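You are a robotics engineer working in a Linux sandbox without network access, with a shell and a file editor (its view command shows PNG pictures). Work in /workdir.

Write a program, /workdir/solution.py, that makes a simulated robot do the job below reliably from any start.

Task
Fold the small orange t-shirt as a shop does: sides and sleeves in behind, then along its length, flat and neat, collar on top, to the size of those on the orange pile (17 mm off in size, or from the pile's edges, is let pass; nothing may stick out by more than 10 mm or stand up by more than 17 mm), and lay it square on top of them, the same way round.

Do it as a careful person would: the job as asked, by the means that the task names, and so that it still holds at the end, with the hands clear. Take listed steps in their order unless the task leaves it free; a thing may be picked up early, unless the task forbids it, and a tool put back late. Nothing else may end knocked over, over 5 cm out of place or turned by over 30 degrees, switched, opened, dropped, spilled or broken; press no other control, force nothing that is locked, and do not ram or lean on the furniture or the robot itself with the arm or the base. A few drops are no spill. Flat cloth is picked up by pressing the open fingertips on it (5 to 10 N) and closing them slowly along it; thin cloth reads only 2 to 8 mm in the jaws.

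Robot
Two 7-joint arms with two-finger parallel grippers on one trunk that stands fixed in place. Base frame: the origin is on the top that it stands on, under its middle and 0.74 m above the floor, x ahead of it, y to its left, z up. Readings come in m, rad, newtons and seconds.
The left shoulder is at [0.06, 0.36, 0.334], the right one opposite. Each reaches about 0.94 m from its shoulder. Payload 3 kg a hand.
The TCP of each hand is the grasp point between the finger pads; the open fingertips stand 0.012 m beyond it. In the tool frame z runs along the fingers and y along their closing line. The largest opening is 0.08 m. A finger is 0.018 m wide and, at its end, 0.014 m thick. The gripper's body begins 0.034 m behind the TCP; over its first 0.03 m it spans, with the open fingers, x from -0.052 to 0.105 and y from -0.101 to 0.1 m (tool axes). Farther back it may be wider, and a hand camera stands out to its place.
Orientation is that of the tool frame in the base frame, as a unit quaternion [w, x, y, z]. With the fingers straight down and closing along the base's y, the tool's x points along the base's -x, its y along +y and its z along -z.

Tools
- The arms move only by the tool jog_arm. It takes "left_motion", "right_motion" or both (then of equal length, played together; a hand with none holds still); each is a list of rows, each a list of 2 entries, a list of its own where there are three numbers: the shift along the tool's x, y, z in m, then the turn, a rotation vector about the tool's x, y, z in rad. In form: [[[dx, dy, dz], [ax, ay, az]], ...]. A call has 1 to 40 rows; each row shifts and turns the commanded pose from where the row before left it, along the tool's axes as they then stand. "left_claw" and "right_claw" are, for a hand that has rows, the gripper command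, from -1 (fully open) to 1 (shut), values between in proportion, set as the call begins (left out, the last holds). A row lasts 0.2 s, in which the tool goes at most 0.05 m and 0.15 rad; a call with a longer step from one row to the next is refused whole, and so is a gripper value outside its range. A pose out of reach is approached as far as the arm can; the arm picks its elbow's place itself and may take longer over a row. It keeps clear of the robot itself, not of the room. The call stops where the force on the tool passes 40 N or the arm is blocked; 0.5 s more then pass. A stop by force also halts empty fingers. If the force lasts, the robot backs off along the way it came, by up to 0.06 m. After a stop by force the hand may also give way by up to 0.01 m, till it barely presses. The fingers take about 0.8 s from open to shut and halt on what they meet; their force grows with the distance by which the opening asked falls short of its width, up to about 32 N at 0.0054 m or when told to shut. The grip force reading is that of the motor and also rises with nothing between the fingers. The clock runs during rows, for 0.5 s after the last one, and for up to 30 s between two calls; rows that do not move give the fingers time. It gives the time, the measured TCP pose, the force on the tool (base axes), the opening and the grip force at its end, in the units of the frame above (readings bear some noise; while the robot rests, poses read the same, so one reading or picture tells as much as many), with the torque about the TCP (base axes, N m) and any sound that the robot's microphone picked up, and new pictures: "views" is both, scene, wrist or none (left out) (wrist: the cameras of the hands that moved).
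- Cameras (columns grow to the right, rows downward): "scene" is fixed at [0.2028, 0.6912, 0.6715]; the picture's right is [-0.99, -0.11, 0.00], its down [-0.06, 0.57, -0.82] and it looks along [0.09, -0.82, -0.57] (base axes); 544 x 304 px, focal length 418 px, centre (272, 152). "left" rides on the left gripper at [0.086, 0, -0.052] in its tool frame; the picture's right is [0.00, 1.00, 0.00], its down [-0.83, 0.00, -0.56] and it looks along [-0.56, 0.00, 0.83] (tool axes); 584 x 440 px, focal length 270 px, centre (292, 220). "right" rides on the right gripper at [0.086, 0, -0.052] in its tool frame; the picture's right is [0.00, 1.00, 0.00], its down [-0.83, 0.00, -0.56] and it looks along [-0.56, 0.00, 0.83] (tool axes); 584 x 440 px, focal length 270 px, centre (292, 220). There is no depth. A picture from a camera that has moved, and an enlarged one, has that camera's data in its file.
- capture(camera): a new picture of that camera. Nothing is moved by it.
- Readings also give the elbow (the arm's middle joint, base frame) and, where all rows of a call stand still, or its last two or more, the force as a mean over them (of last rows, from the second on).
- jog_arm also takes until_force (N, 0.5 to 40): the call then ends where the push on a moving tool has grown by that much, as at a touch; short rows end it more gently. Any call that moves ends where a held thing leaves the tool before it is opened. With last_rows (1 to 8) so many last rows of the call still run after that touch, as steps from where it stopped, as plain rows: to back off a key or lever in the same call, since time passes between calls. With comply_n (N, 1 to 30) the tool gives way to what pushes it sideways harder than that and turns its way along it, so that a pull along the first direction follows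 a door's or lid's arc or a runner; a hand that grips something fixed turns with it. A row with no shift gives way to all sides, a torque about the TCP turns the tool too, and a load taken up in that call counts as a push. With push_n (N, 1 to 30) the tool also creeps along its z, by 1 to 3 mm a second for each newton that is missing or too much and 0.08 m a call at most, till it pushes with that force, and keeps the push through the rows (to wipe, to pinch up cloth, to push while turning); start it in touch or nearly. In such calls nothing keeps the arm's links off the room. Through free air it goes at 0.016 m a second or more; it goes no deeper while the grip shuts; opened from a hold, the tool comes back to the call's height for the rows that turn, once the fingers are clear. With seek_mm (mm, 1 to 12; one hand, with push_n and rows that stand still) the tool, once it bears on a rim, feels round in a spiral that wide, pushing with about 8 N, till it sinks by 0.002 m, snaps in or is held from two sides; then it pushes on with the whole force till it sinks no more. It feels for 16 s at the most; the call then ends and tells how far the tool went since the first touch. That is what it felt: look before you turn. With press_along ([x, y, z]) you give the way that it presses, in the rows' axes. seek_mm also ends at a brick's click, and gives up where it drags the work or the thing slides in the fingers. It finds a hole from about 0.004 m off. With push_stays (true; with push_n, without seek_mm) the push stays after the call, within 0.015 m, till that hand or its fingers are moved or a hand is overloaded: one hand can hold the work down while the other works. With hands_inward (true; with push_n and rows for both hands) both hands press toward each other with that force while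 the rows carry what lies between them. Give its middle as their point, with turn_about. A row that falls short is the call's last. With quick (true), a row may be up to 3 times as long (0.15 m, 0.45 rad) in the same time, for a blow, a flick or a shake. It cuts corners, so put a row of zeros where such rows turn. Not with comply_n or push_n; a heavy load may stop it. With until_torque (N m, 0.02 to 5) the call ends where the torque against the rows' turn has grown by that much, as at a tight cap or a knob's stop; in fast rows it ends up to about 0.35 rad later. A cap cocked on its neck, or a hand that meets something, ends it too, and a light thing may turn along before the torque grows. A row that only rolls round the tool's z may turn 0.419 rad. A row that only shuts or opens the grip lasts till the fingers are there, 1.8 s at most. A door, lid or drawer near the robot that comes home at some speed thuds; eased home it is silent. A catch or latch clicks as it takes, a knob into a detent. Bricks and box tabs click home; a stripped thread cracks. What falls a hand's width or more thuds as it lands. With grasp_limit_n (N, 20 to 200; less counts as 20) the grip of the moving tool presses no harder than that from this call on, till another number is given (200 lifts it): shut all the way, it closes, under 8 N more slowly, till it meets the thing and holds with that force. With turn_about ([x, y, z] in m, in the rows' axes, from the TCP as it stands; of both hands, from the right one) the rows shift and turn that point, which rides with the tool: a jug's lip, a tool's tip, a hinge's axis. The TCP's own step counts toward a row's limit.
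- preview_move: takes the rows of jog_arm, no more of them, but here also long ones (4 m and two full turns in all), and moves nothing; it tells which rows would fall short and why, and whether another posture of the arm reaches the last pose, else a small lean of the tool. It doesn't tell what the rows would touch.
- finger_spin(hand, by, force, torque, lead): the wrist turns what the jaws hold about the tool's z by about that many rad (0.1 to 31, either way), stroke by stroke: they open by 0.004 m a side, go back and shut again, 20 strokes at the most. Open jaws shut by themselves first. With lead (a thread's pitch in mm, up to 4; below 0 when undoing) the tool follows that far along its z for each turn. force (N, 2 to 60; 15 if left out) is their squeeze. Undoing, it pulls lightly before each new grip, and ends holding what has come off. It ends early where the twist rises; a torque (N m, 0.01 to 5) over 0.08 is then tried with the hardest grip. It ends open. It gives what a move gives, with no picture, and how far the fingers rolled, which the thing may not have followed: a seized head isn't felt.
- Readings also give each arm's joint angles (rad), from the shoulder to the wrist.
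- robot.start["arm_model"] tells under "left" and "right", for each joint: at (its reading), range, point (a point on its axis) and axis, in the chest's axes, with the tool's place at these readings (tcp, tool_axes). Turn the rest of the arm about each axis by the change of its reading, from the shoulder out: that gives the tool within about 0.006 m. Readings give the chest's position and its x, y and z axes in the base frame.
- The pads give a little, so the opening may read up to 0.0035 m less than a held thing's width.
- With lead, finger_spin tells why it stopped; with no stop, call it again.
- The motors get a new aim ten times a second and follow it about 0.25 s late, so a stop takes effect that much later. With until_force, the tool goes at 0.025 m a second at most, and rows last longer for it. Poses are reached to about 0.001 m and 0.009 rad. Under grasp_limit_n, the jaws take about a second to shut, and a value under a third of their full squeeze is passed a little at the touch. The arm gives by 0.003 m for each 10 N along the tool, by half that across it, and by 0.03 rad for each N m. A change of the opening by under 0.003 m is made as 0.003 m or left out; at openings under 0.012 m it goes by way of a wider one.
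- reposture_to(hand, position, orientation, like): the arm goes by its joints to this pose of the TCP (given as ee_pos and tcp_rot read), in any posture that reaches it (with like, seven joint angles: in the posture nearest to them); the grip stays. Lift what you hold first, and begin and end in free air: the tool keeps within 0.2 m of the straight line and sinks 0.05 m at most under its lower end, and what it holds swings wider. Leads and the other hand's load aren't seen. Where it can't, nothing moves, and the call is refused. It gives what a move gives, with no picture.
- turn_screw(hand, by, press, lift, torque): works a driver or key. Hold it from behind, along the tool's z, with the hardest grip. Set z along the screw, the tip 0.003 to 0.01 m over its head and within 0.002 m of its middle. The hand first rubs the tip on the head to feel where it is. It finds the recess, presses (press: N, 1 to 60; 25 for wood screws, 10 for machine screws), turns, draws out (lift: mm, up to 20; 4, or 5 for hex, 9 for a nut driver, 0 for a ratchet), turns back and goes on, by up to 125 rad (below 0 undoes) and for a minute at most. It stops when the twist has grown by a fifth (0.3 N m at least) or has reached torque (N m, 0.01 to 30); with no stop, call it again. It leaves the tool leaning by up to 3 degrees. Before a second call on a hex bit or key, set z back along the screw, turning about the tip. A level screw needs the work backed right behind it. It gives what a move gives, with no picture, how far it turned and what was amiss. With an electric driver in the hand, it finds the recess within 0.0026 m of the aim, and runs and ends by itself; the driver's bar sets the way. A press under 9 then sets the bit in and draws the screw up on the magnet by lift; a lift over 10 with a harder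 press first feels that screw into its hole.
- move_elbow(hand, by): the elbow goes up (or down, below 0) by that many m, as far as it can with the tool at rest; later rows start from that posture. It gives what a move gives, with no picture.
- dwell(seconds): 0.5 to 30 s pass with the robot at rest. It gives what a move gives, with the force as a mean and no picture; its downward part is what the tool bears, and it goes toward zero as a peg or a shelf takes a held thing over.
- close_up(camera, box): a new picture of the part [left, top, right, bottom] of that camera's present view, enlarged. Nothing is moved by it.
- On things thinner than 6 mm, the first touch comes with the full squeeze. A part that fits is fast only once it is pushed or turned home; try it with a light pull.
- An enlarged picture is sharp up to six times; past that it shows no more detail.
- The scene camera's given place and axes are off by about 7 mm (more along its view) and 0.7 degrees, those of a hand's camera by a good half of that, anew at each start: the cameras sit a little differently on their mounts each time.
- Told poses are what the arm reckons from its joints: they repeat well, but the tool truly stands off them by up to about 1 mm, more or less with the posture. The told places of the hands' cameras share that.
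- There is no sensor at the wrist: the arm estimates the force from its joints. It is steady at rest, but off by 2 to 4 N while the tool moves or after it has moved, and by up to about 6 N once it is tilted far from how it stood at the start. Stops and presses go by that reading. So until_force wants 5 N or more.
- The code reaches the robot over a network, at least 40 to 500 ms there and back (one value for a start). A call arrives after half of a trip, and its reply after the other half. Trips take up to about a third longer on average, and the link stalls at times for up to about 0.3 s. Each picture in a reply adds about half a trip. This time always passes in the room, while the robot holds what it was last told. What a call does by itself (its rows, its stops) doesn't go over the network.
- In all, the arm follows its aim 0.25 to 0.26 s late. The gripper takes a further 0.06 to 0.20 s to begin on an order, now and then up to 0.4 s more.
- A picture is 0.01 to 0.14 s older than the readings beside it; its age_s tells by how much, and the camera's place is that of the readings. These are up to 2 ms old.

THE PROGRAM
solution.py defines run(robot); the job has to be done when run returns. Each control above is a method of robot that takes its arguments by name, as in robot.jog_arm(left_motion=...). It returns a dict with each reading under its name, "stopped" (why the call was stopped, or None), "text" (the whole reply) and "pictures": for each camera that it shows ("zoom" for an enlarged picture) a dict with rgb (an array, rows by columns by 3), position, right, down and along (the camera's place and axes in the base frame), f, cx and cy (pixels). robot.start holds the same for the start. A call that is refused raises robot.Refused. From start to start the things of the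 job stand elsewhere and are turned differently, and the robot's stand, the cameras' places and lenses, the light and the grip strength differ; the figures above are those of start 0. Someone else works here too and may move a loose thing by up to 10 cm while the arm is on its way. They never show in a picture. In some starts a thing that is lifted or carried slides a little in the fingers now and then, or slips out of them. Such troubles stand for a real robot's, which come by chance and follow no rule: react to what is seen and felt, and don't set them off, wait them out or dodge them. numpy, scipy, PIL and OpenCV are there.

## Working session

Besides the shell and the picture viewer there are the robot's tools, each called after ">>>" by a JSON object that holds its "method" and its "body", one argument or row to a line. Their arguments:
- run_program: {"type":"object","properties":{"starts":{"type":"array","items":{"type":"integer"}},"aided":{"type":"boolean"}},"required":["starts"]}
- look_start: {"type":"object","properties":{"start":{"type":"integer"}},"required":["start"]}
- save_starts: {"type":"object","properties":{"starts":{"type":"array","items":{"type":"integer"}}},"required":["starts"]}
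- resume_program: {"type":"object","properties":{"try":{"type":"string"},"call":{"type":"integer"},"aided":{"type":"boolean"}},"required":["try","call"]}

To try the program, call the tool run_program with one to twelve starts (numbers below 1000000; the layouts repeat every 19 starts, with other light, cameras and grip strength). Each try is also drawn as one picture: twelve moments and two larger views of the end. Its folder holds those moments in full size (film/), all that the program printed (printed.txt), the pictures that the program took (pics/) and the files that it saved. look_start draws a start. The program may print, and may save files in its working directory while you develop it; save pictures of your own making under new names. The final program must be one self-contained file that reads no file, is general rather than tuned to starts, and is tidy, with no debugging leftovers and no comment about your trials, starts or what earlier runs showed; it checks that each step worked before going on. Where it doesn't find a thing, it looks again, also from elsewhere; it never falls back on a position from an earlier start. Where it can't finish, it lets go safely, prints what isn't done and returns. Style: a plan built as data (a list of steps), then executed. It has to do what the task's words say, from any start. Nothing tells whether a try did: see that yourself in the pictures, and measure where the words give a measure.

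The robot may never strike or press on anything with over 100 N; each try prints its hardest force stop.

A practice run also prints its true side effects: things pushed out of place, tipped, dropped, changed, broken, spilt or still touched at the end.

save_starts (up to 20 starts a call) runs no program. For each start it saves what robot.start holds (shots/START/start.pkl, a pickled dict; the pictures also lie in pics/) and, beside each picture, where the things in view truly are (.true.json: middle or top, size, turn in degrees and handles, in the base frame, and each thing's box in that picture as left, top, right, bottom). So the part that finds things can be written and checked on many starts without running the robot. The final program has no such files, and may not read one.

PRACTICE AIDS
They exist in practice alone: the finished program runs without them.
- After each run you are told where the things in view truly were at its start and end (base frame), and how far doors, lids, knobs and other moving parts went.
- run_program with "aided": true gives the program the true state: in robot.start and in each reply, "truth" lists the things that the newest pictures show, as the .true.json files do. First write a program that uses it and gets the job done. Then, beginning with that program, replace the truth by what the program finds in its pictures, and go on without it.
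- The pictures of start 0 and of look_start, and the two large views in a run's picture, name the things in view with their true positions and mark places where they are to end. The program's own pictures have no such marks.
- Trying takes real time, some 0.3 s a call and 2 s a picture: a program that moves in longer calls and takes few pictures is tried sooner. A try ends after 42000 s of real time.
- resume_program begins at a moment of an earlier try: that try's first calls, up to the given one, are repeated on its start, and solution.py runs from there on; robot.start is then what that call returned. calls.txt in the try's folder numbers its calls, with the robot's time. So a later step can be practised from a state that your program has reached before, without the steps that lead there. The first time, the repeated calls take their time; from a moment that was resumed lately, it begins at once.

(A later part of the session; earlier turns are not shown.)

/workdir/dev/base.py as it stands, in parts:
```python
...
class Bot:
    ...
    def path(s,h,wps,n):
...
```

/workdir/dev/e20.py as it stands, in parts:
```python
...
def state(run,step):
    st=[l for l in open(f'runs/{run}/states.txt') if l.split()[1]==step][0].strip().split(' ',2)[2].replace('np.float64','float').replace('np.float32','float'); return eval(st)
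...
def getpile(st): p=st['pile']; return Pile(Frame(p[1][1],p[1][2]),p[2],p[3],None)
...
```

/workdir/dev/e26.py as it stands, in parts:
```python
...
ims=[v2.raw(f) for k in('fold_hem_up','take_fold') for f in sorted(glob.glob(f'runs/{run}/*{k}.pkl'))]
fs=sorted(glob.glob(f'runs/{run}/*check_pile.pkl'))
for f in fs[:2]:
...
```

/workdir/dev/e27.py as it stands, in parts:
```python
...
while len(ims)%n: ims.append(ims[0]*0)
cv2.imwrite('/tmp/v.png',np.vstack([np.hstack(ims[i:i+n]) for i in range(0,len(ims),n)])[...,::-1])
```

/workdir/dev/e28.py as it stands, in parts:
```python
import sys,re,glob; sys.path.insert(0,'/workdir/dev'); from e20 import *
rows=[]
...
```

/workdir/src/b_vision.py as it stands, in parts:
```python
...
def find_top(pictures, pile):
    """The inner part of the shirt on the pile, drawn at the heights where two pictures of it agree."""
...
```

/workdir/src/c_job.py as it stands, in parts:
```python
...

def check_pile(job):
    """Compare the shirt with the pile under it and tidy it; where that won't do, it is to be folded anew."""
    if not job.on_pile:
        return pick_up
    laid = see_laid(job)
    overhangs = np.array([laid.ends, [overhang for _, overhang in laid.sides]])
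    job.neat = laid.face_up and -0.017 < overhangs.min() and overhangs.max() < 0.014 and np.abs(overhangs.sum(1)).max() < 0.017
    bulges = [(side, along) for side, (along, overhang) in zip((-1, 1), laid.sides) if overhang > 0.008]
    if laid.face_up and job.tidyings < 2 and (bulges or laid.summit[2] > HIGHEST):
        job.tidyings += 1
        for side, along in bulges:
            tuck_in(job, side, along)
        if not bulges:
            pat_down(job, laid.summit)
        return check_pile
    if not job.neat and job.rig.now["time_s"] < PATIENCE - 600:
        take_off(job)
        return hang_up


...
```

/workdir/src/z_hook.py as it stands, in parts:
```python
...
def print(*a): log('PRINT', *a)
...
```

View /tmp/v1.png

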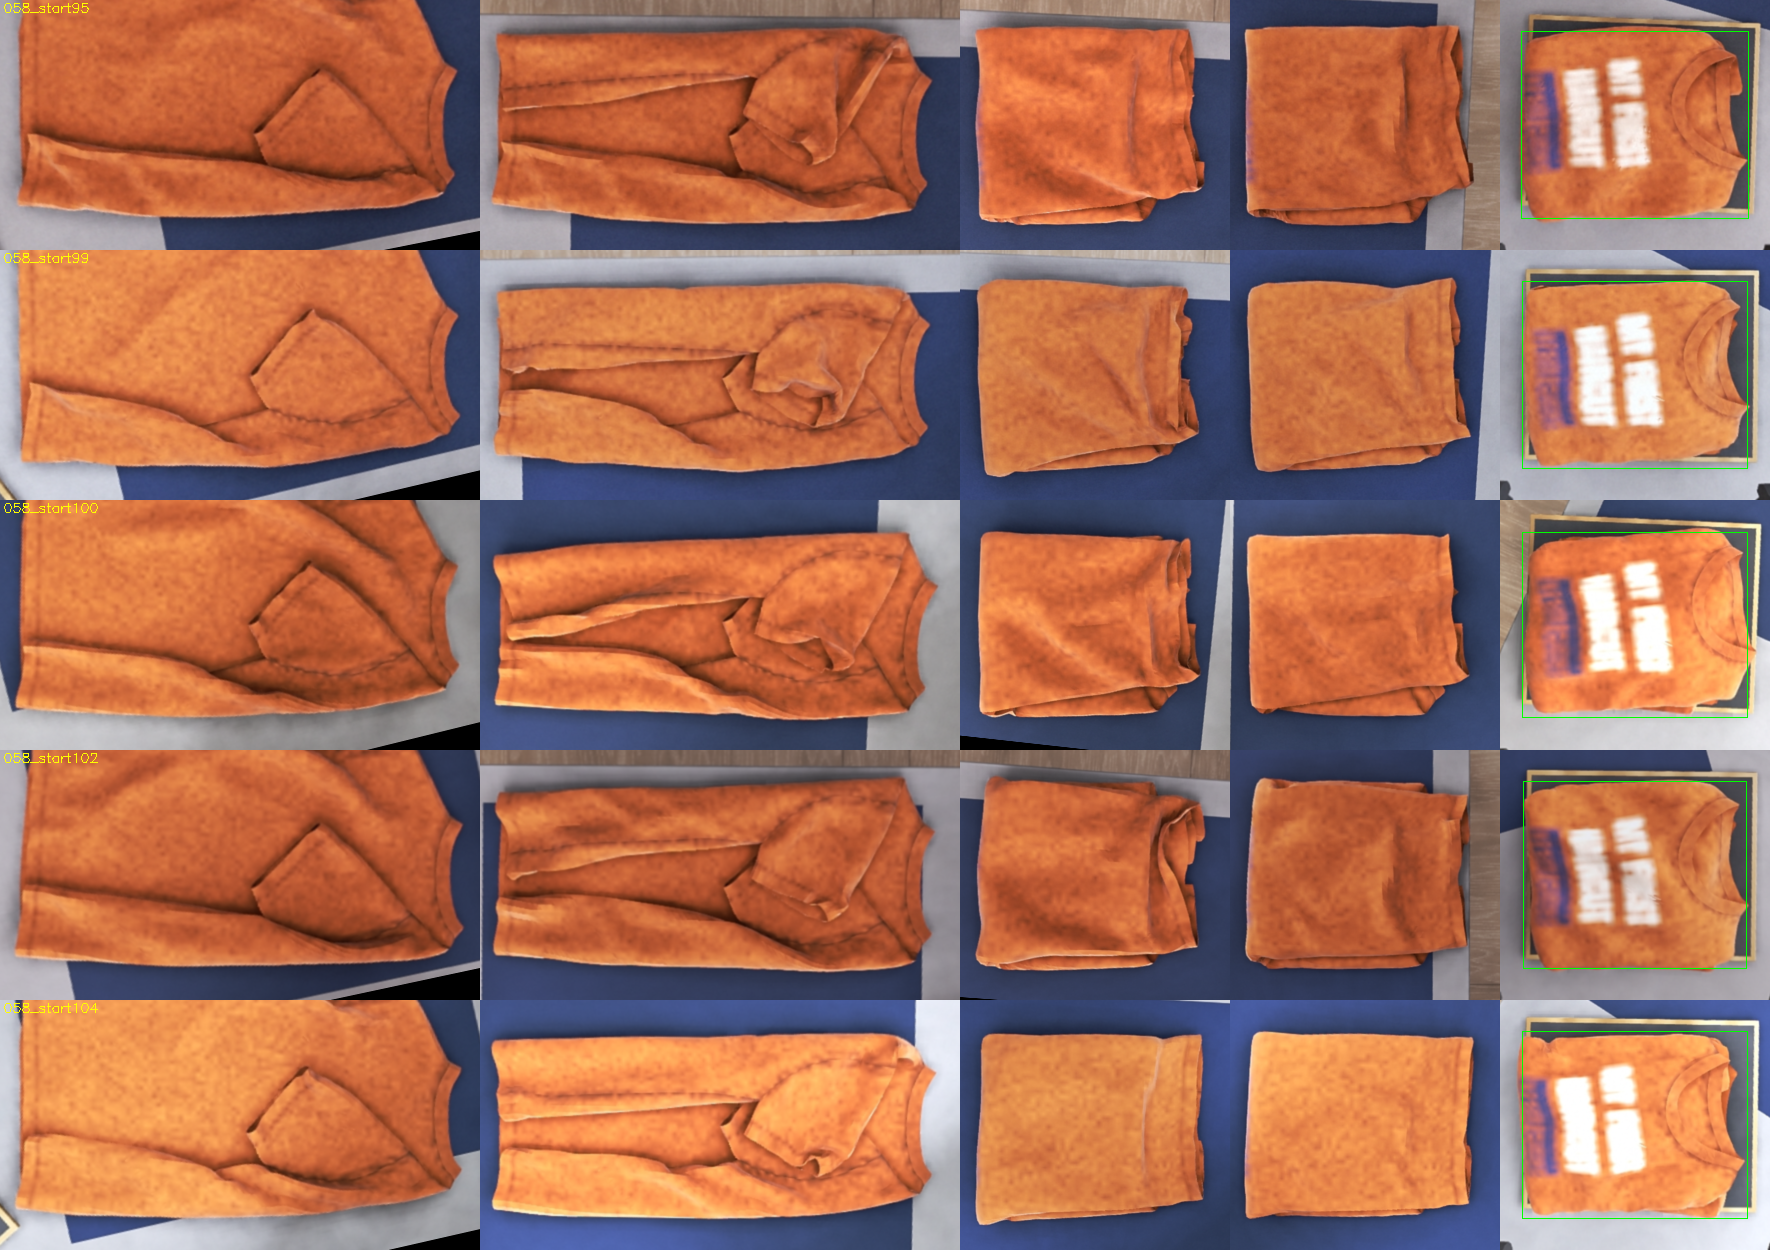

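View /tmp/v2.png

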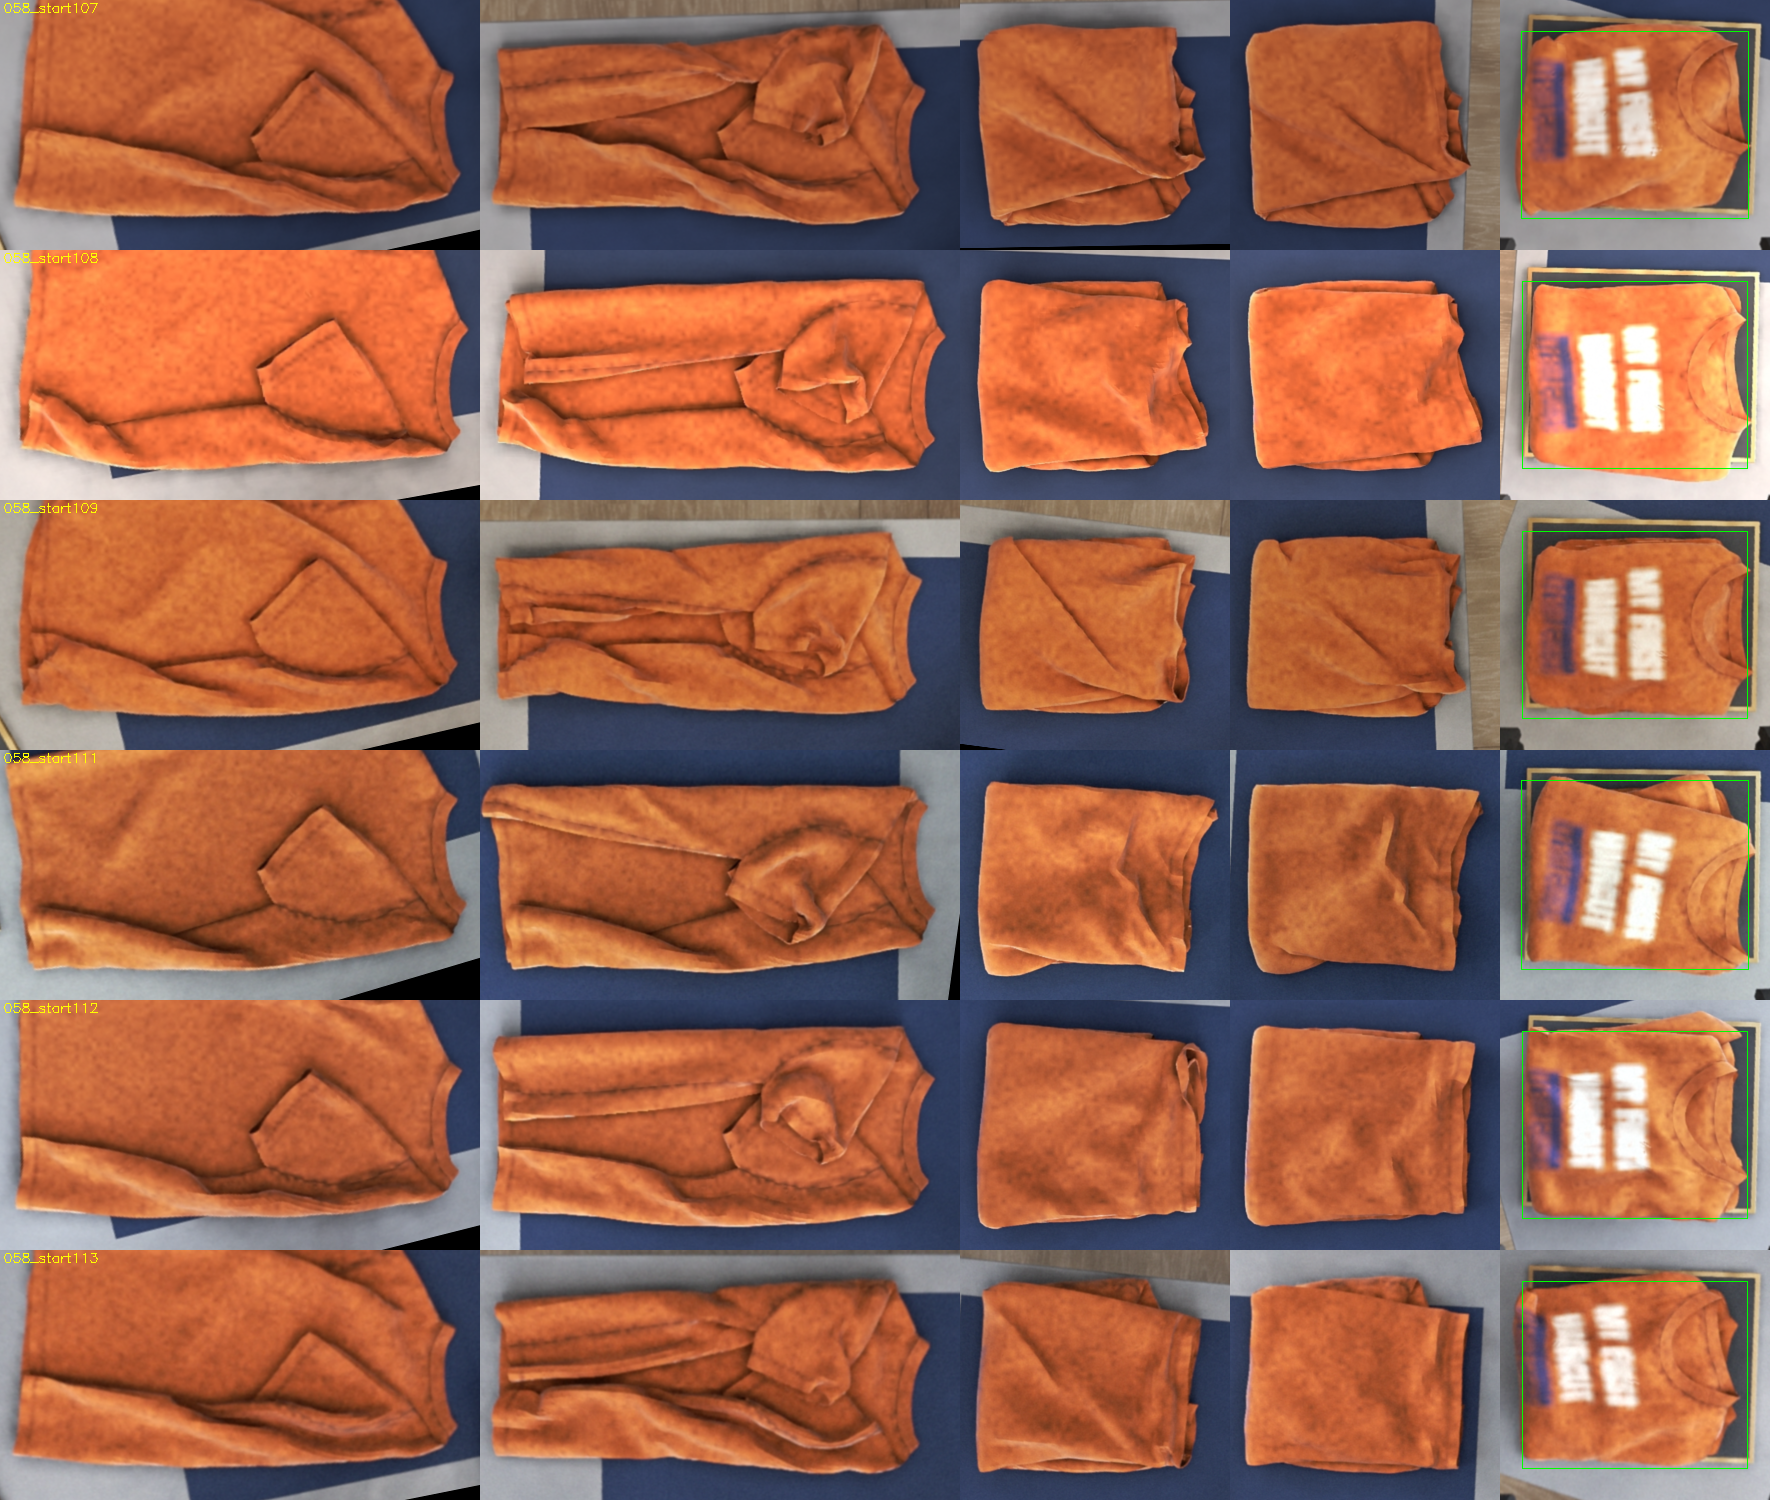

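```bash
cd /workdir && grep "fold_hem_up" runs/058_start110/poses.txt | cut -c1-230 | sed -n 4,10p; echo; for d in runs/05[178]_start*; do echo -n "${d#runs/} "; grep "fold_hem_up jog_arm" $d/poses.txt | sed -n 4p | cut -d' ' -f4- | sed 's/w .* R /R /; s/ w .*//' ; done; echo; for d in runs/05[178]_start*; do echo -n "${d#runs/} "; grep -A6 "STEP take_hem_corner" $d/log.txt | grep "pinch\|touch\|note" | sed "s/.*'z0/z0/; s/.*passed its limit at/STOP/; s/(the read.*//; s/.*array(\[[^]]*, *\(0.0[0-9]*\)\]), \(0.[0-9]*\), \(\[[^]]*\]\).*/ -> \1 w \2 \3/" | tr '\n' ' '; grep -m1 "STEP lay_folded" $d/log.txt | sed 's/.*real [0-9]*//' | tr '\n' ' '; grep "   flat" $d/log.txt | head -2 | sed 's/.*\] [0-9.]* \(\[[^]]*\]\) \(\[[^]]*\]\) len.*seam \(\[[^]]*\]\).*/\1 \3/' | tr '\n' ' '; echo; done
```

```text
110 fold_hem_up reposture_to L [ 0.482 -0.119  0.13 ] [ 0.24 -0.05  0.03  2.76  0.19  0.49 -0.67] w 0.0801 F [-0.8  0.1 -1.3] R [ 0.03 -0.6   0.3 ] [-0.11 -0.45  0.    2.62  0.    0.98 -0.55] w 0.0798 F [-0.5  3.  -1.1]
111 fold_hem_up reposture_to L [ 0.482 -0.119  0.13 ] [ 0.24 -0.05  0.03  2.76  0.19  0.49 -0.67] w 0.0801 F [-0.8  0.8 -1.5] R [ 0.487 -0.339  0.13 ] [ 0.74  0.75 -0.01  1.46  0.    1.03 -1.65] w 0.0798 F [-0.2  1.9 -0.5]
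112 fold_hem_up jog_arm L [ 0.483 -0.161  0.072] [ 0.    0.22  0.33  2.68  0.46  0.19 -0.87] w 0.0479 F [-0.2  0.  -0.2] R [ 0.486 -0.298  0.072] [ 0.71  0.86  0.06  1.44  0.1   0.97 -1.68] w 0.0479 F [ 0.7 -1.   0.1]
113 fold_hem_up jog_arm L [ 0.483 -0.162  0.021] [-0.04  0.41  0.36  2.64  0.38  0.04 -0.85] w 0.0479 F [-0.9  0.2 -0.6] R [ 0.486 -0.298  0.021] [ 0.7   0.96  0.07  1.4   0.09  0.9  -1.69] w 0.0479 F [-2.2  2.5 -0.7]
114 fold_hem_up jog_arm L [ 0.483 -0.163  0.018] [-0.04  0.43  0.35  2.64  0.38  0.03 -0.85] w 0.0479 F [-0.5  0.6  1.4] R [ 0.485 -0.297  0.017] [ 0.7   0.96  0.07  1.41  0.09  0.89 -1.69] w 0.0476 F [-1.2 -0.4  4.4]
115 fold_hem_up jog_arm L [ 0.482 -0.163  0.015] [-0.05  0.44  0.37  2.64  0.38  0.02 -0.85] w 0.0046 F [-1.3  1.1  4.8] R [ 0.485 -0.297  0.016] [ 0.7   0.96  0.07  1.41  0.09  0.89 -1.69] w 0.0032 F [-1.7 -0.1  7.5]
116 fold_hem_up jog_arm L [ 0.516 -0.161  0.03 ] [ 0.1   0.38  0.18  2.64  0.32  0.01 -0.82] w 0.0046 F [ 0.7  0.1 -2.1] R [ 0.517 -0.296  0.027] [ 0.69  0.96  0.1   1.42  0.1   0.72 -1.71] w 0.0032 F [-0.1  1.1  0.8]

051_start78 L [ 0.467 -0.207  0.015] [ 0.06  0.47  0.27  2.48 -0.1   0.26 -0.41] R [ 0.464 -0.348  0.015] [ 0.66  0.9   0.05  1.53 -0.06  0.82 -1.59]
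051_start79 L [ 0.47  -0.201  0.018] [ 0.04  0.45  0.28  2.5  -0.13  0.25 -0.38] R [ 0.469 -0.342  0.015] [ 0.68  0.91  0.04  1.51 -0.06  0.83 -1.59]
051_start80 L [ 0.47  -0.206  0.02 ] [ 0.06  0.45  0.27  2.48 -0.09  0.27 -0.39] R [ 0.469 -0.346  0.015] [ 0.67  0.91  0.05  1.51 -0.07  0.82 -1.61]
051_start82 051_start84 L [ 0.477 -0.206  0.016] [ 0.02  0.47  0.29  2.47 -0.14  0.26 -0.39] R [ 0.474 -0.347  0.016] [ 0.67  0.92  0.05  1.48 -0.06  0.84 -1.58]
051_start85 L [ 0.484 -0.2    0.015] [-0.04  0.48  0.32  2.48 -0.2   0.26 -0.35] R [ 0.483 -0.342  0.016] [ 0.68  0.95  0.05  1.43 -0.07  0.87 -1.59]
051_start86 L [ 0.474 -0.205  0.015] [ 0.02  0.47  0.29  2.48 -0.14  0.26 -0.39] R [ 0.472 -0.345  0.016] [ 0.67  0.92  0.05  1.49 -0.06  0.84 -1.59]
051_start87 L [ 0.459 -0.216  0.017] [ 0.11  0.47  0.26  2.46 -0.09  0.28 -0.41] R [ 0.452 -0.357  0.016] [ 0.65  0.86  0.05  1.6  -0.06  0.78 -1.58]
051_start90 L [ 0.481 -0.162  0.016] [-0.1   0.43  0.33  2.59 -0.26  0.2  -0.33] R [ 0.482 -0.302  0.016] [ 0.74  0.94  0.06  1.45 -0.06  0.85 -1.55]
051_start91 L [ 0.476 -0.155  0.018] [-0.1   0.41  0.33  2.62 -0.22  0.2  -0.36] R [ 0.474 -0.297  0.016] [ 0.74  0.92  0.05  1.49 -0.05  0.84 -1.54]
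051_start92 L [ 0.464 -0.2    0.015] [ 0.09  0.45  0.26  2.51 -0.08  0.24 -0.39] R [ 0.464 -0.342  0.015] [ 0.68  0.9   0.05  1.54 -0.06  0.81 -1.6 ]
051_start94 L [ 0.425 -0.204  0.016] [ 0.24  0.43  0.21  2.54  0.05  0.22 -0.44] R [ 0.421 -0.345  0.016] [ 0.66  0.78  0.05  1.75 -0.06  0.71 -1.58]
057_start100 L [ 0.47  -0.2    0.017] [ 0.11  0.45  0.26  2.55  0.27  0.1  -0.69] R [ 0.474 -0.331  0.017] [ 0.64  0.93  0.09  1.47  0.02  0.86 -1.69]
057_start101 L [ 0.455 -0.211  0.02 ] [ 0.21  0.44  0.22  2.53  0.36  0.12 -0.73] R [ 0.453 -0.342  0.016] [ 0.61  0.88  0.1   1.58  0.02  0.81 -1.68]
057_start102 L [ 0.468 -0.169  0.017] [ 0.05  0.42  0.3   2.64  0.29  0.05 -0.72] R [ 0.471 -0.299  0.016] [ 0.68  0.92  0.1   1.5   0.02  0.83 -1.65]
057_start103 L [ 0.469 -0.206  0.015] [ 0.14  0.46  0.24  2.53  0.28  0.11 -0.7 ] R [ 0.471 -0.335  0.016] [ 0.63  0.92  0.1   1.5   0.02  0.83 -1.68]
057_start104 L [ 0.47  -0.215  0.017] [ 0.16  0.47  0.23  2.5   0.27  0.14 -0.69] R [ 0.47  -0.344  0.015] [ 0.62  0.92  0.1   1.49  0.02  0.84 -1.68]
057_start105 L [ 0.472 -0.211  0.017] [ 0.15  0.46  0.23  2.51  0.26  0.13 -0.68] R [ 0.472 -0.342  0.017] [ 0.62  0.92  0.1   1.48  0.03  0.85 -1.68]
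057_start106 L [ 0.478 -0.209  0.018] [ 0.13  0.46  0.24  2.51  0.27  0.13 -0.7 ] R [ 0.478 -0.341  0.015] [ 0.62  0.94  0.1   1.45  0.02  0.86 -1.68]
057_start95 057_start96 L [ 0.469 -0.177  0.016] [ 0.06  0.43  0.28  2.61  0.25  0.08 -0.68] R [ 0.471 -0.307  0.017] [ 0.67  0.92  0.1   1.5   0.02  0.84 -1.65]
057_start97 L [ 0.46  -0.209  0.017] [ 0.18  0.45  0.23  2.53  0.3   0.12 -0.68] R [ 0.461 -0.337  0.016] [ 0.62  0.89  0.1   1.55  0.02  0.81 -1.69]
057_start98 L [ 0.462 -0.211  0.015] [ 0.16  0.46  0.24  2.52  0.28  0.13 -0.7 ] R [ 0.461 -0.339  0.015] [ 0.62  0.89  0.1   1.55  0.02  0.82 -1.67]
057_start99 L [ 0.471 -0.215  0.015] [ 0.16  0.47  0.23  2.5   0.27  0.12 -0.67] R [ 0.473 -0.345  0.015] [ 0.62  0.93  0.1   1.46  0.01  0.86 -1.7 ]
058_start100 L [ 0.462 -0.192  0.017] [ 0.13  0.44  0.29  2.58  0.49  0.04 -0.82] R [ 0.47  -0.326  0.015] [ 0.63  0.92  0.11  1.48  0.04  0.86 -1.74]
058_start102 L [ 0.468 -0.168  0.017] [ 0.02  0.43  0.35  2.64  0.44  0.03 -0.88] R [ 0.468 -0.303  0.015] [ 0.66  0.91  0.12  1.52  0.06  0.83 -1.66]
058_start104 L [ 0.457 -0.205  0.016] [ 0.17  0.46  0.27  2.55  0.49  0.06 -0.84] R [ 0.46  -0.34   0.016] [ 0.6   0.89  0.11  1.54  0.04  0.82 -1.72]
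058_start107 L [ 0.469 -0.177  0.016] [ 0.03  0.44  0.34  2.61  0.41  0.04 -0.88] R [ 0.466 -0.31   0.016] [ 0.64  0.9   0.12  1.53  0.06  0.82 -1.65]
058_start108 L [ 0.48  -0.201  0.015] [ 0.12  0.46  0.26  2.53  0.43  0.08 -0.84] R [ 0.483 -0.334  0.017] [ 0.62  0.96  0.11  1.4   0.05  0.91 -1.71]
058_start109 L [ 0.465 -0.172  0.015] [ 0.04  0.44  0.34  2.63  0.43  0.02 -0.85] R [ 0.467 -0.306  0.017] [ 0.65  0.91  0.11  1.52  0.05  0.83 -1.66]
058_start110 L [ 0.482 -0.163  0.015] [-0.05  0.44  0.37  2.64  0.38  0.02 -0.85] R [ 0.485 -0.297  0.016] [ 0.7   0.96  0.07  1.41  0.09  0.89 -1.69]
058_start111 L [ 0.443 -0.214  0.019] [ 0.24  0.45  0.24  2.54  0.51  0.08 -0.83] R [ 0.444 -0.349  0.017] [ 0.58  0.85  0.12  1.63  0.06  0.78 -1.73]
058_start112 L [ 0.459 -0.205  0.016] [ 0.17  0.46  0.26  2.55  0.47  0.07 -0.85] R [ 0.459 -0.339  0.017] [ 0.6   0.89  0.12  1.56  0.06  0.82 -1.71]
058_start113 L [ 0.44  -0.209  0.016] [ 0.21  0.46  0.28  2.55  0.53  0.05 -0.85] R [ 0.44  -0.343  0.015] [ 0.59  0.85  0.11  1.64  0.06  0.78 -1.72]
058_start95 L [ 0.462 -0.172  0.016] [ 0.02  0.43  0.36  2.63  0.44  0.02 -0.87] R [ 0.463 -0.306  0.015] [ 0.64  0.9   0.12  1.54  0.05  0.82 -1.67]
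058_start99 L [ 0.462 -0.214  0.016] [ 0.2   0.46  0.23  2.51  0.45  0.1  -0.84] R [ 0.46  -0.348  0.015] [ 0.59  0.89  0.12  1.55  0.05  0.82 -1.71]

051_start78 z0.0152')}  -> 0.015 w 0.0031 [-0.1, -1.7, 5.7]  ('l', 0.003) ('r', 0.0042) [ 0.004 -0.141] [-0.145 -0.047  0.003] [ 0.01  -0.133] [-0.151  0.017  0.011] 
051_start79 z0.0165')}  -> 0.016 w 0.0022 [-1.6, 0.4, 10.9]  ('l', 0.0025) ('r', 0.0043) [ 0.013 -0.16 ] [-0.169  0.014  0.002] [ 0.022 -0.179] [-0.186  0.091  0.002] 
051_start80 z0.0158')}  -> 0.016 w 0.0026 [-0.1, -0.9, 6.6]  ('l', 0.0022) ('r', 0.0045) [ 0.001 -0.138] [-0.142 -0.066  0.001] [ 0.015 -0.178] [-0.182  0.061  0.001] 
051_start82 z0.0174')} STOP 53 N   -> 0.015 w 0.0024 [-0.2, -1.1, 4.7] STOP 51 N  z0.0176')}  -> 0.014 w 0.0 [-1.4, -0.6, 7.2] z0.0166')}  -> 0.016 w 0.0 [-1.4, -2.9, 7.7] z0.0170')}  -> 0.015 w 0.0 [-1.4, 0.3, 8.3] z0.0174')}  -> 0.015 w 0.0025 [-0.9, -1.7, 9.7] 
051_start84 z0.0156')}  -> 0.015 w 0.0027 [0.0, -0.6, 6.4]  ('l', 0.0023) ('r', 0.0039) [ 0.013 -0.162] [-0.165  0.011  0.003] [ 0.022 -0.168] [-0.174  0.119  0.002] 
051_start85 z0.0167')}  -> 0.015 w 0.0029 [-2.6, 0.1, 6.8]  ('l', 0.0021) ('r', 0.0042) [ 0.009 -0.161] [-0.163 -0.011  0.001] [ 0.019 -0.182] [-0.187  0.067  0.001] 
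051_start86 z0.0154')}  -> 0.015 w 0.0027 [0.2, 0.0, 2.0]  ('l', 0.0029) ('r', 0.0042) [ 0.012 -0.16 ] [-0.163 -0.02   0.001] [ 0.008 -0.175] [-0.177  0.04   0.001] 
051_start87 z0.0170')}  -> 0.017 w 0.0026 [-0.5, -1.2, 8.3]  ('l', 0.0041) ('r', 0.0033) [-0.002 -0.065] [-0.082 -0.343  0.004] [ 0.015 -0.141] [-0.146  0.058  0.002] 
051_start90 z0.0178')} STOP 55 N   -> 0.016 w 0.0022 [-2.5, -1.1, 1.4]  -> 0.015 w 0.0022 [-5.5, 0.1, 13.0]  ('l', 0.0022) ('r', 0.0033) [ 0.012 -0.163] [-0.165  0.013  0.002] [ 0.021 -0.18 ] [-0.192  0.177  0.002] 
051_start91 z0.0169')}  -> 0.016 w 0.0029 [-1.2, -1.4, 7.3]  ('l', 0.0022) ('r', 0.0033) [ 0.006 -0.139] [-0.14  -0.026  0.002] [ 0.017 -0.175] [-0.183  0.121  0.003] 
051_start92 z0.0151')}  -> 0.015 w 0.0028 [-1.8, 1.1, 5.6]  ('l', 0.0028) ('r', 0.004) [ 0.001 -0.146] [-0.151 -0.055  0.001] [ 0.002 -0.167] [-0.17  -0.041  0.001] 
051_start94 z0.0157')}  -> 0.016 w 0.0021 [-0.8, 0.4, 7.4]  ('l', 0.0024) ('r', 0.0038) [ 0.012 -0.147] [-0.153 -0.072  0.004] [ 0.005 -0.15 ] [-0.155 -0.044  0.005] 
057_start100 z0.0156')}  -> 0.015 w 0.0026 [0.0, -1.3, 7.7]  ('l', 0.0023) ('r', 0.0036) [ 0.013 -0.165] [-0.168  0.024  0.001] [ 0.011 -0.181] [-0.187  0.098  0.001] 
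057_start101 z0.0188')}  -> 0.017 w 0.0041 [1.0, -0.6, 8.6]  ('l', 0.0038) ('r', 0.0035) [-0.008 -0.073] [-0.087 -0.238  0.004] [-0.003 -0.131] [-0.149 -0.089  0.002] 
057_start102 z0.0169')}  -> 0.016 w 0.0027 [-2.2, -1.5, 7.4] z0.0167')}  -> 0.016 w 0.0024 [-2.4, -1.1, 11.7]  ('l', 0.0024) ('r', 0.0038) [ 0.001 -0.138] [-0.143 -0.034  0.001] [ 0.012 -0.175] [-0.179  0.045  0.001] 
057_start103 z0.0167')}  -> 0.015 w 0.0018 [-3.0, 2.7, 25.4]  ('l', 0.0029) ('r', 0.0034) [ 0.013 -0.136] [-0.144 -0.117  0.003] [ 0.015 -0.157] [-0.16   0.053  0.001] 
057_start104 z0.0158')}  -> 0.015 w 0.0028 [-1.8, 1.3, 9.3]  ('l', 0.0022) ('r', 0.0037) [ 0.03  -0.157] [-0.149  0.005  0.01 ] [ 0.009 -0.18 ] [-0.183  0.022  0.001] 
057_start105 z0.0187')}  -> 0.016 w 0.0032 [-0.3, 0.2, 6.9]  ('l', 0.0038) ('r', 0.0032) [-0.014 -0.045] [-0.078 -0.289  0.006] [-0.008 -0.107] [-0.112 -0.214  0.001] 
057_start106 z0.0159')}  -> 0.015 w 0.0025 [-0.2, -0.9, 8.1]  ('l', 0.002) ('r', 0.0037) [ 0.003 -0.152] [-0.155 -0.023  0.001] [ 0.015 -0.186] [-0.188  0.059  0.002] 
057_start95 z0.0161')}  -> 0.016 w 0.0034 [-1.0, -1.7, 7.9] z0.0151')}  -> 0.015 w 0.0025 [0.2, -1.9, 3.4]  ('l', 0.0024) ('r', 0.0039) [ 0.01  -0.124] [-0.128 -0.137  0.003] [ 0.032 -0.178] [-0.191  0.221  0.002] 
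057_start96 z0.0166')}  -> 0.016 w 0.0026 [-0.8, 1.0, 7.1]  ('l', 0.0024) ('r', 0.0041) [-0.    -0.141] [-0.149 -0.054  0.004] [ 0.019 -0.178] [-0.184  0.084  0.002] 
057_start97 z0.0165')}  -> 0.015 w 0.002 [0.0, 3.8, 11.7]  ('l', 0.0025) ('r', 0.004) [ 0.006 -0.155] [-0.158 -0.018  0.001] [ 0.006 -0.17 ] [-0.174  0.015  0.002] 
057_start98 z0.0161')}  -> 0.016 w 0.0034 [-1.7, -0.8, 9.9]  ('l', 0.0037) ('r', 0.0041) [-0.001 -0.088] [-0.095 -0.249  0.003] [ 0.003 -0.148] [-0.153 -0.019  0.002] 
057_start99 z0.0166')}  -> 0.017 w 0.0024 [0.3, -1.9, 6.7]  ('l', 0.0024) ('r', 0.0037) [ 0.011 -0.113] [-0.115 -0.201  0.004] [ 0.037 -0.177] [-0.194  0.32   0.003] 
058_start100 z0.0155')}  -> 0.015 w 0.0031 [-0.9, 0.1, 9.4]  ('l', 0.0021) ('r', 0.0036) [ 0.006 -0.15 ] [-0.151 -0.025  0.001] [ 0.008 -0.164] [-0.169  0.071  0.001] 
058_start102 z0.0158')}  -> 0.015 w 0.0027 [-0.4, -0.8, 6.4]  ('l', 0.003) ('r', 0.0038) [ 0.002 -0.139] [-0.147 -0.02   0.002] [ 0.014 -0.157] [-0.158  0.014  0.001] 
058_start104 z0.0162')}  -> 0.016 w 0.0028 [-0.4, -0.4, 7.4]  ('l', 0.0022) ('r', 0.0037) [ 0.003 -0.148] [-0.148 -0.077  0.003] [ 0.007 -0.157] [-0.157 -0.     0.002] 
058_start107 z0.0162')}  -> 0.016 w 0.0023 [1.0, -0.3, 7.5]  ('l', 0.0023) ('r', 0.0039) [ 0.006 -0.125] [-0.129 -0.178  0.003] [ 0.022 -0.155] [-0.164  0.126  0.002] 
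058_start108 z0.0182')} STOP 40 N   -> 0.017 w 0.0036 [-0.4, -1.1, 4.8]  ('l', 0.0043) ('r', 0.0043) [-0.012 -0.062] [-0.074 -0.322  0.002] [ 0.015 -0.158] [-0.166 -0.017  0.002] 
058_start109 z0.0190')}  -> 0.017 w 0.0028 [-0.5, 0.6, 8.6]  ('l', 0.0032) ('r', 0.0039) [-0.001 -0.075] [-0.096 -0.258  0.003] [ 0.028 -0.142] [-0.142 -0.012  0.004] 
058_start110 z0.0175')} STOP 48 N   -> 0.017 w 0.0038 [-1.1, -0.4, 2.5] z0.0168')}  -> 0.015 w 0.0018 [-1.0, -0.6, 7.6]  ('l', 0.0042) ('r', 0.0042) [-0.005 -0.047] [-0.079 -0.288  0.008] [ 0.039 -0.184] [-0.191  0.123  0.002] 
058_start111 z0.0185')}  -> 0.016 w 0.0025 [-0.7, 1.3, 7.8]  ('l', 0.0046) ('r', 0.0044) [ 0.    -0.073] [-0.089 -0.285  0.005] [-0.01 -0.11] [-0.116 -0.199  0.001] 
058_start112 z0.0159')}  -> 0.015 w 0.0028 [-2.3, -1.0, 10.1]  ('l', 0.0024) ('r', 0.0042) [ 0.004 -0.153] [-0.155 -0.037  0.001] [ 0.001 -0.158] [-0.164  0.035  0.001] 
058_start113 z0.0166')}  -> 0.016 w 0.0023 [-0.9, -3.6, 6.9]  ('l', 0.0023) ('r', 0.0037) [ 0.012 -0.137] [-0.14  -0.143  0.003] [ 0.017 -0.152] [-0.157  0.069  0.001] 
058_start95 z0.0160')}  -> 0.016 w 0.0027 [-0.3, -2.4, 6.7]  ('l', 0.0029) ('r', 0.0041) [ 0.    -0.118] [-0.128 -0.134  0.003] [ 0.    -0.152] [-0.156 -0.001  0.002] 
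058_start99 z0.0153')}  -> 0.015 w 0.0027 [-1.6, -2.6, 7.8]  ('l', 0.0024) ('r', 0.0041) [ 0.006 -0.157] [-0.158 -0.013  0.001] [-0.    -0.151] [-0.154 -0.034  0.001] 
```

```bash
cd /workdir && cat > dev/e29.py <<'EOF'
# relief of the last pair of check pictures
import sys; sys.path.insert(0,'/workdir/dev'); from e20 import *
ims=[]
for run in sys.argv[1:]:
    run=run.split('/')[-1]
    try: st=state(run,'check_pile')
    except IndexError: continue
    pile=getpile(st); fs=sorted(glob.glob(f'runs/{run}/*check_pile.pkl'))[-2:]
    Ps=[pic(f,st) for f in fs]; top=find_top([p for p,_ in Ps],pile); z=top.points[...,2]
    t=Ps[0][1]['truth']; t=t['things'] if isinstance(t,dict) else t; x=[x for x in t if x['name'].startswith('small')][0]
    print(run,'true top %.3f'%x['top_z'],'seen p10/50/75/90/99',np.percentile(z,[10,50,75,90,99]))
    h=cv2.applyColorMap(np.clip((z.T-0.05)/0.045*255,0,255).astype(np.uint8),cv2.COLORMAP_JET)
    im=cv2.resize(np.vstack([top.rgb.transpose(1,0,2)[...,::-1],h]),None,fx=3,fy=3); cv2.putText(im,run[9:],(3,14),0,0.5,(255,255,0)); ims.append(im)
while len(ims)%6: ims.append(ims[0]*0)
cv2.imwrite('/tmp/v.png',np.vstack([np.hstack(ims[i:i+6]) for i in range(0,len(ims),6)]))
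EOF
python3 dev/e29.py runs/058_start*
```

```text
058_start100 true top 0.083 seen p10/50/75/90/99 [0.07  0.076 0.079 0.08  0.083]
058_start102 true top 0.080 seen p10/50/75/90/99 [0.069 0.075 0.078 0.079 0.08 ]
058_start104 true top 0.078 seen p10/50/75/90/99 [0.068 0.074 0.077 0.079 0.081]
058_start107 true top 0.087 seen p10/50/75/90/99 [0.066 0.074 0.081 0.085 0.086]
058_start108 true top 0.076 seen p10/50/75/90/99 [0.068 0.072 0.073 0.075 0.077]
058_start109 true top 0.086 seen p10/50/75/90/99 [0.069 0.075 0.08  0.082 0.085]
058_start111 true top 0.078 seen p10/50/75/90/99 [0.069 0.075 0.079 0.081 0.082]
058_start112 true top 0.078 seen p10/50/75/90/99 [0.064 0.072 0.076 0.079 0.08 ]
058_start113 true top 0.085 seen p10/50/75/90/99 [0.065 0.074 0.077 0.08  0.086]
058_start95 true top 0.078 seen p10/50/75/90/99 [0.066 0.074 0.077 0.079 0.08 ]
058_start99 true top 0.081 seen p10/50/75/90/99 [0.07  0.074 0.078 0.08  0.081]
```

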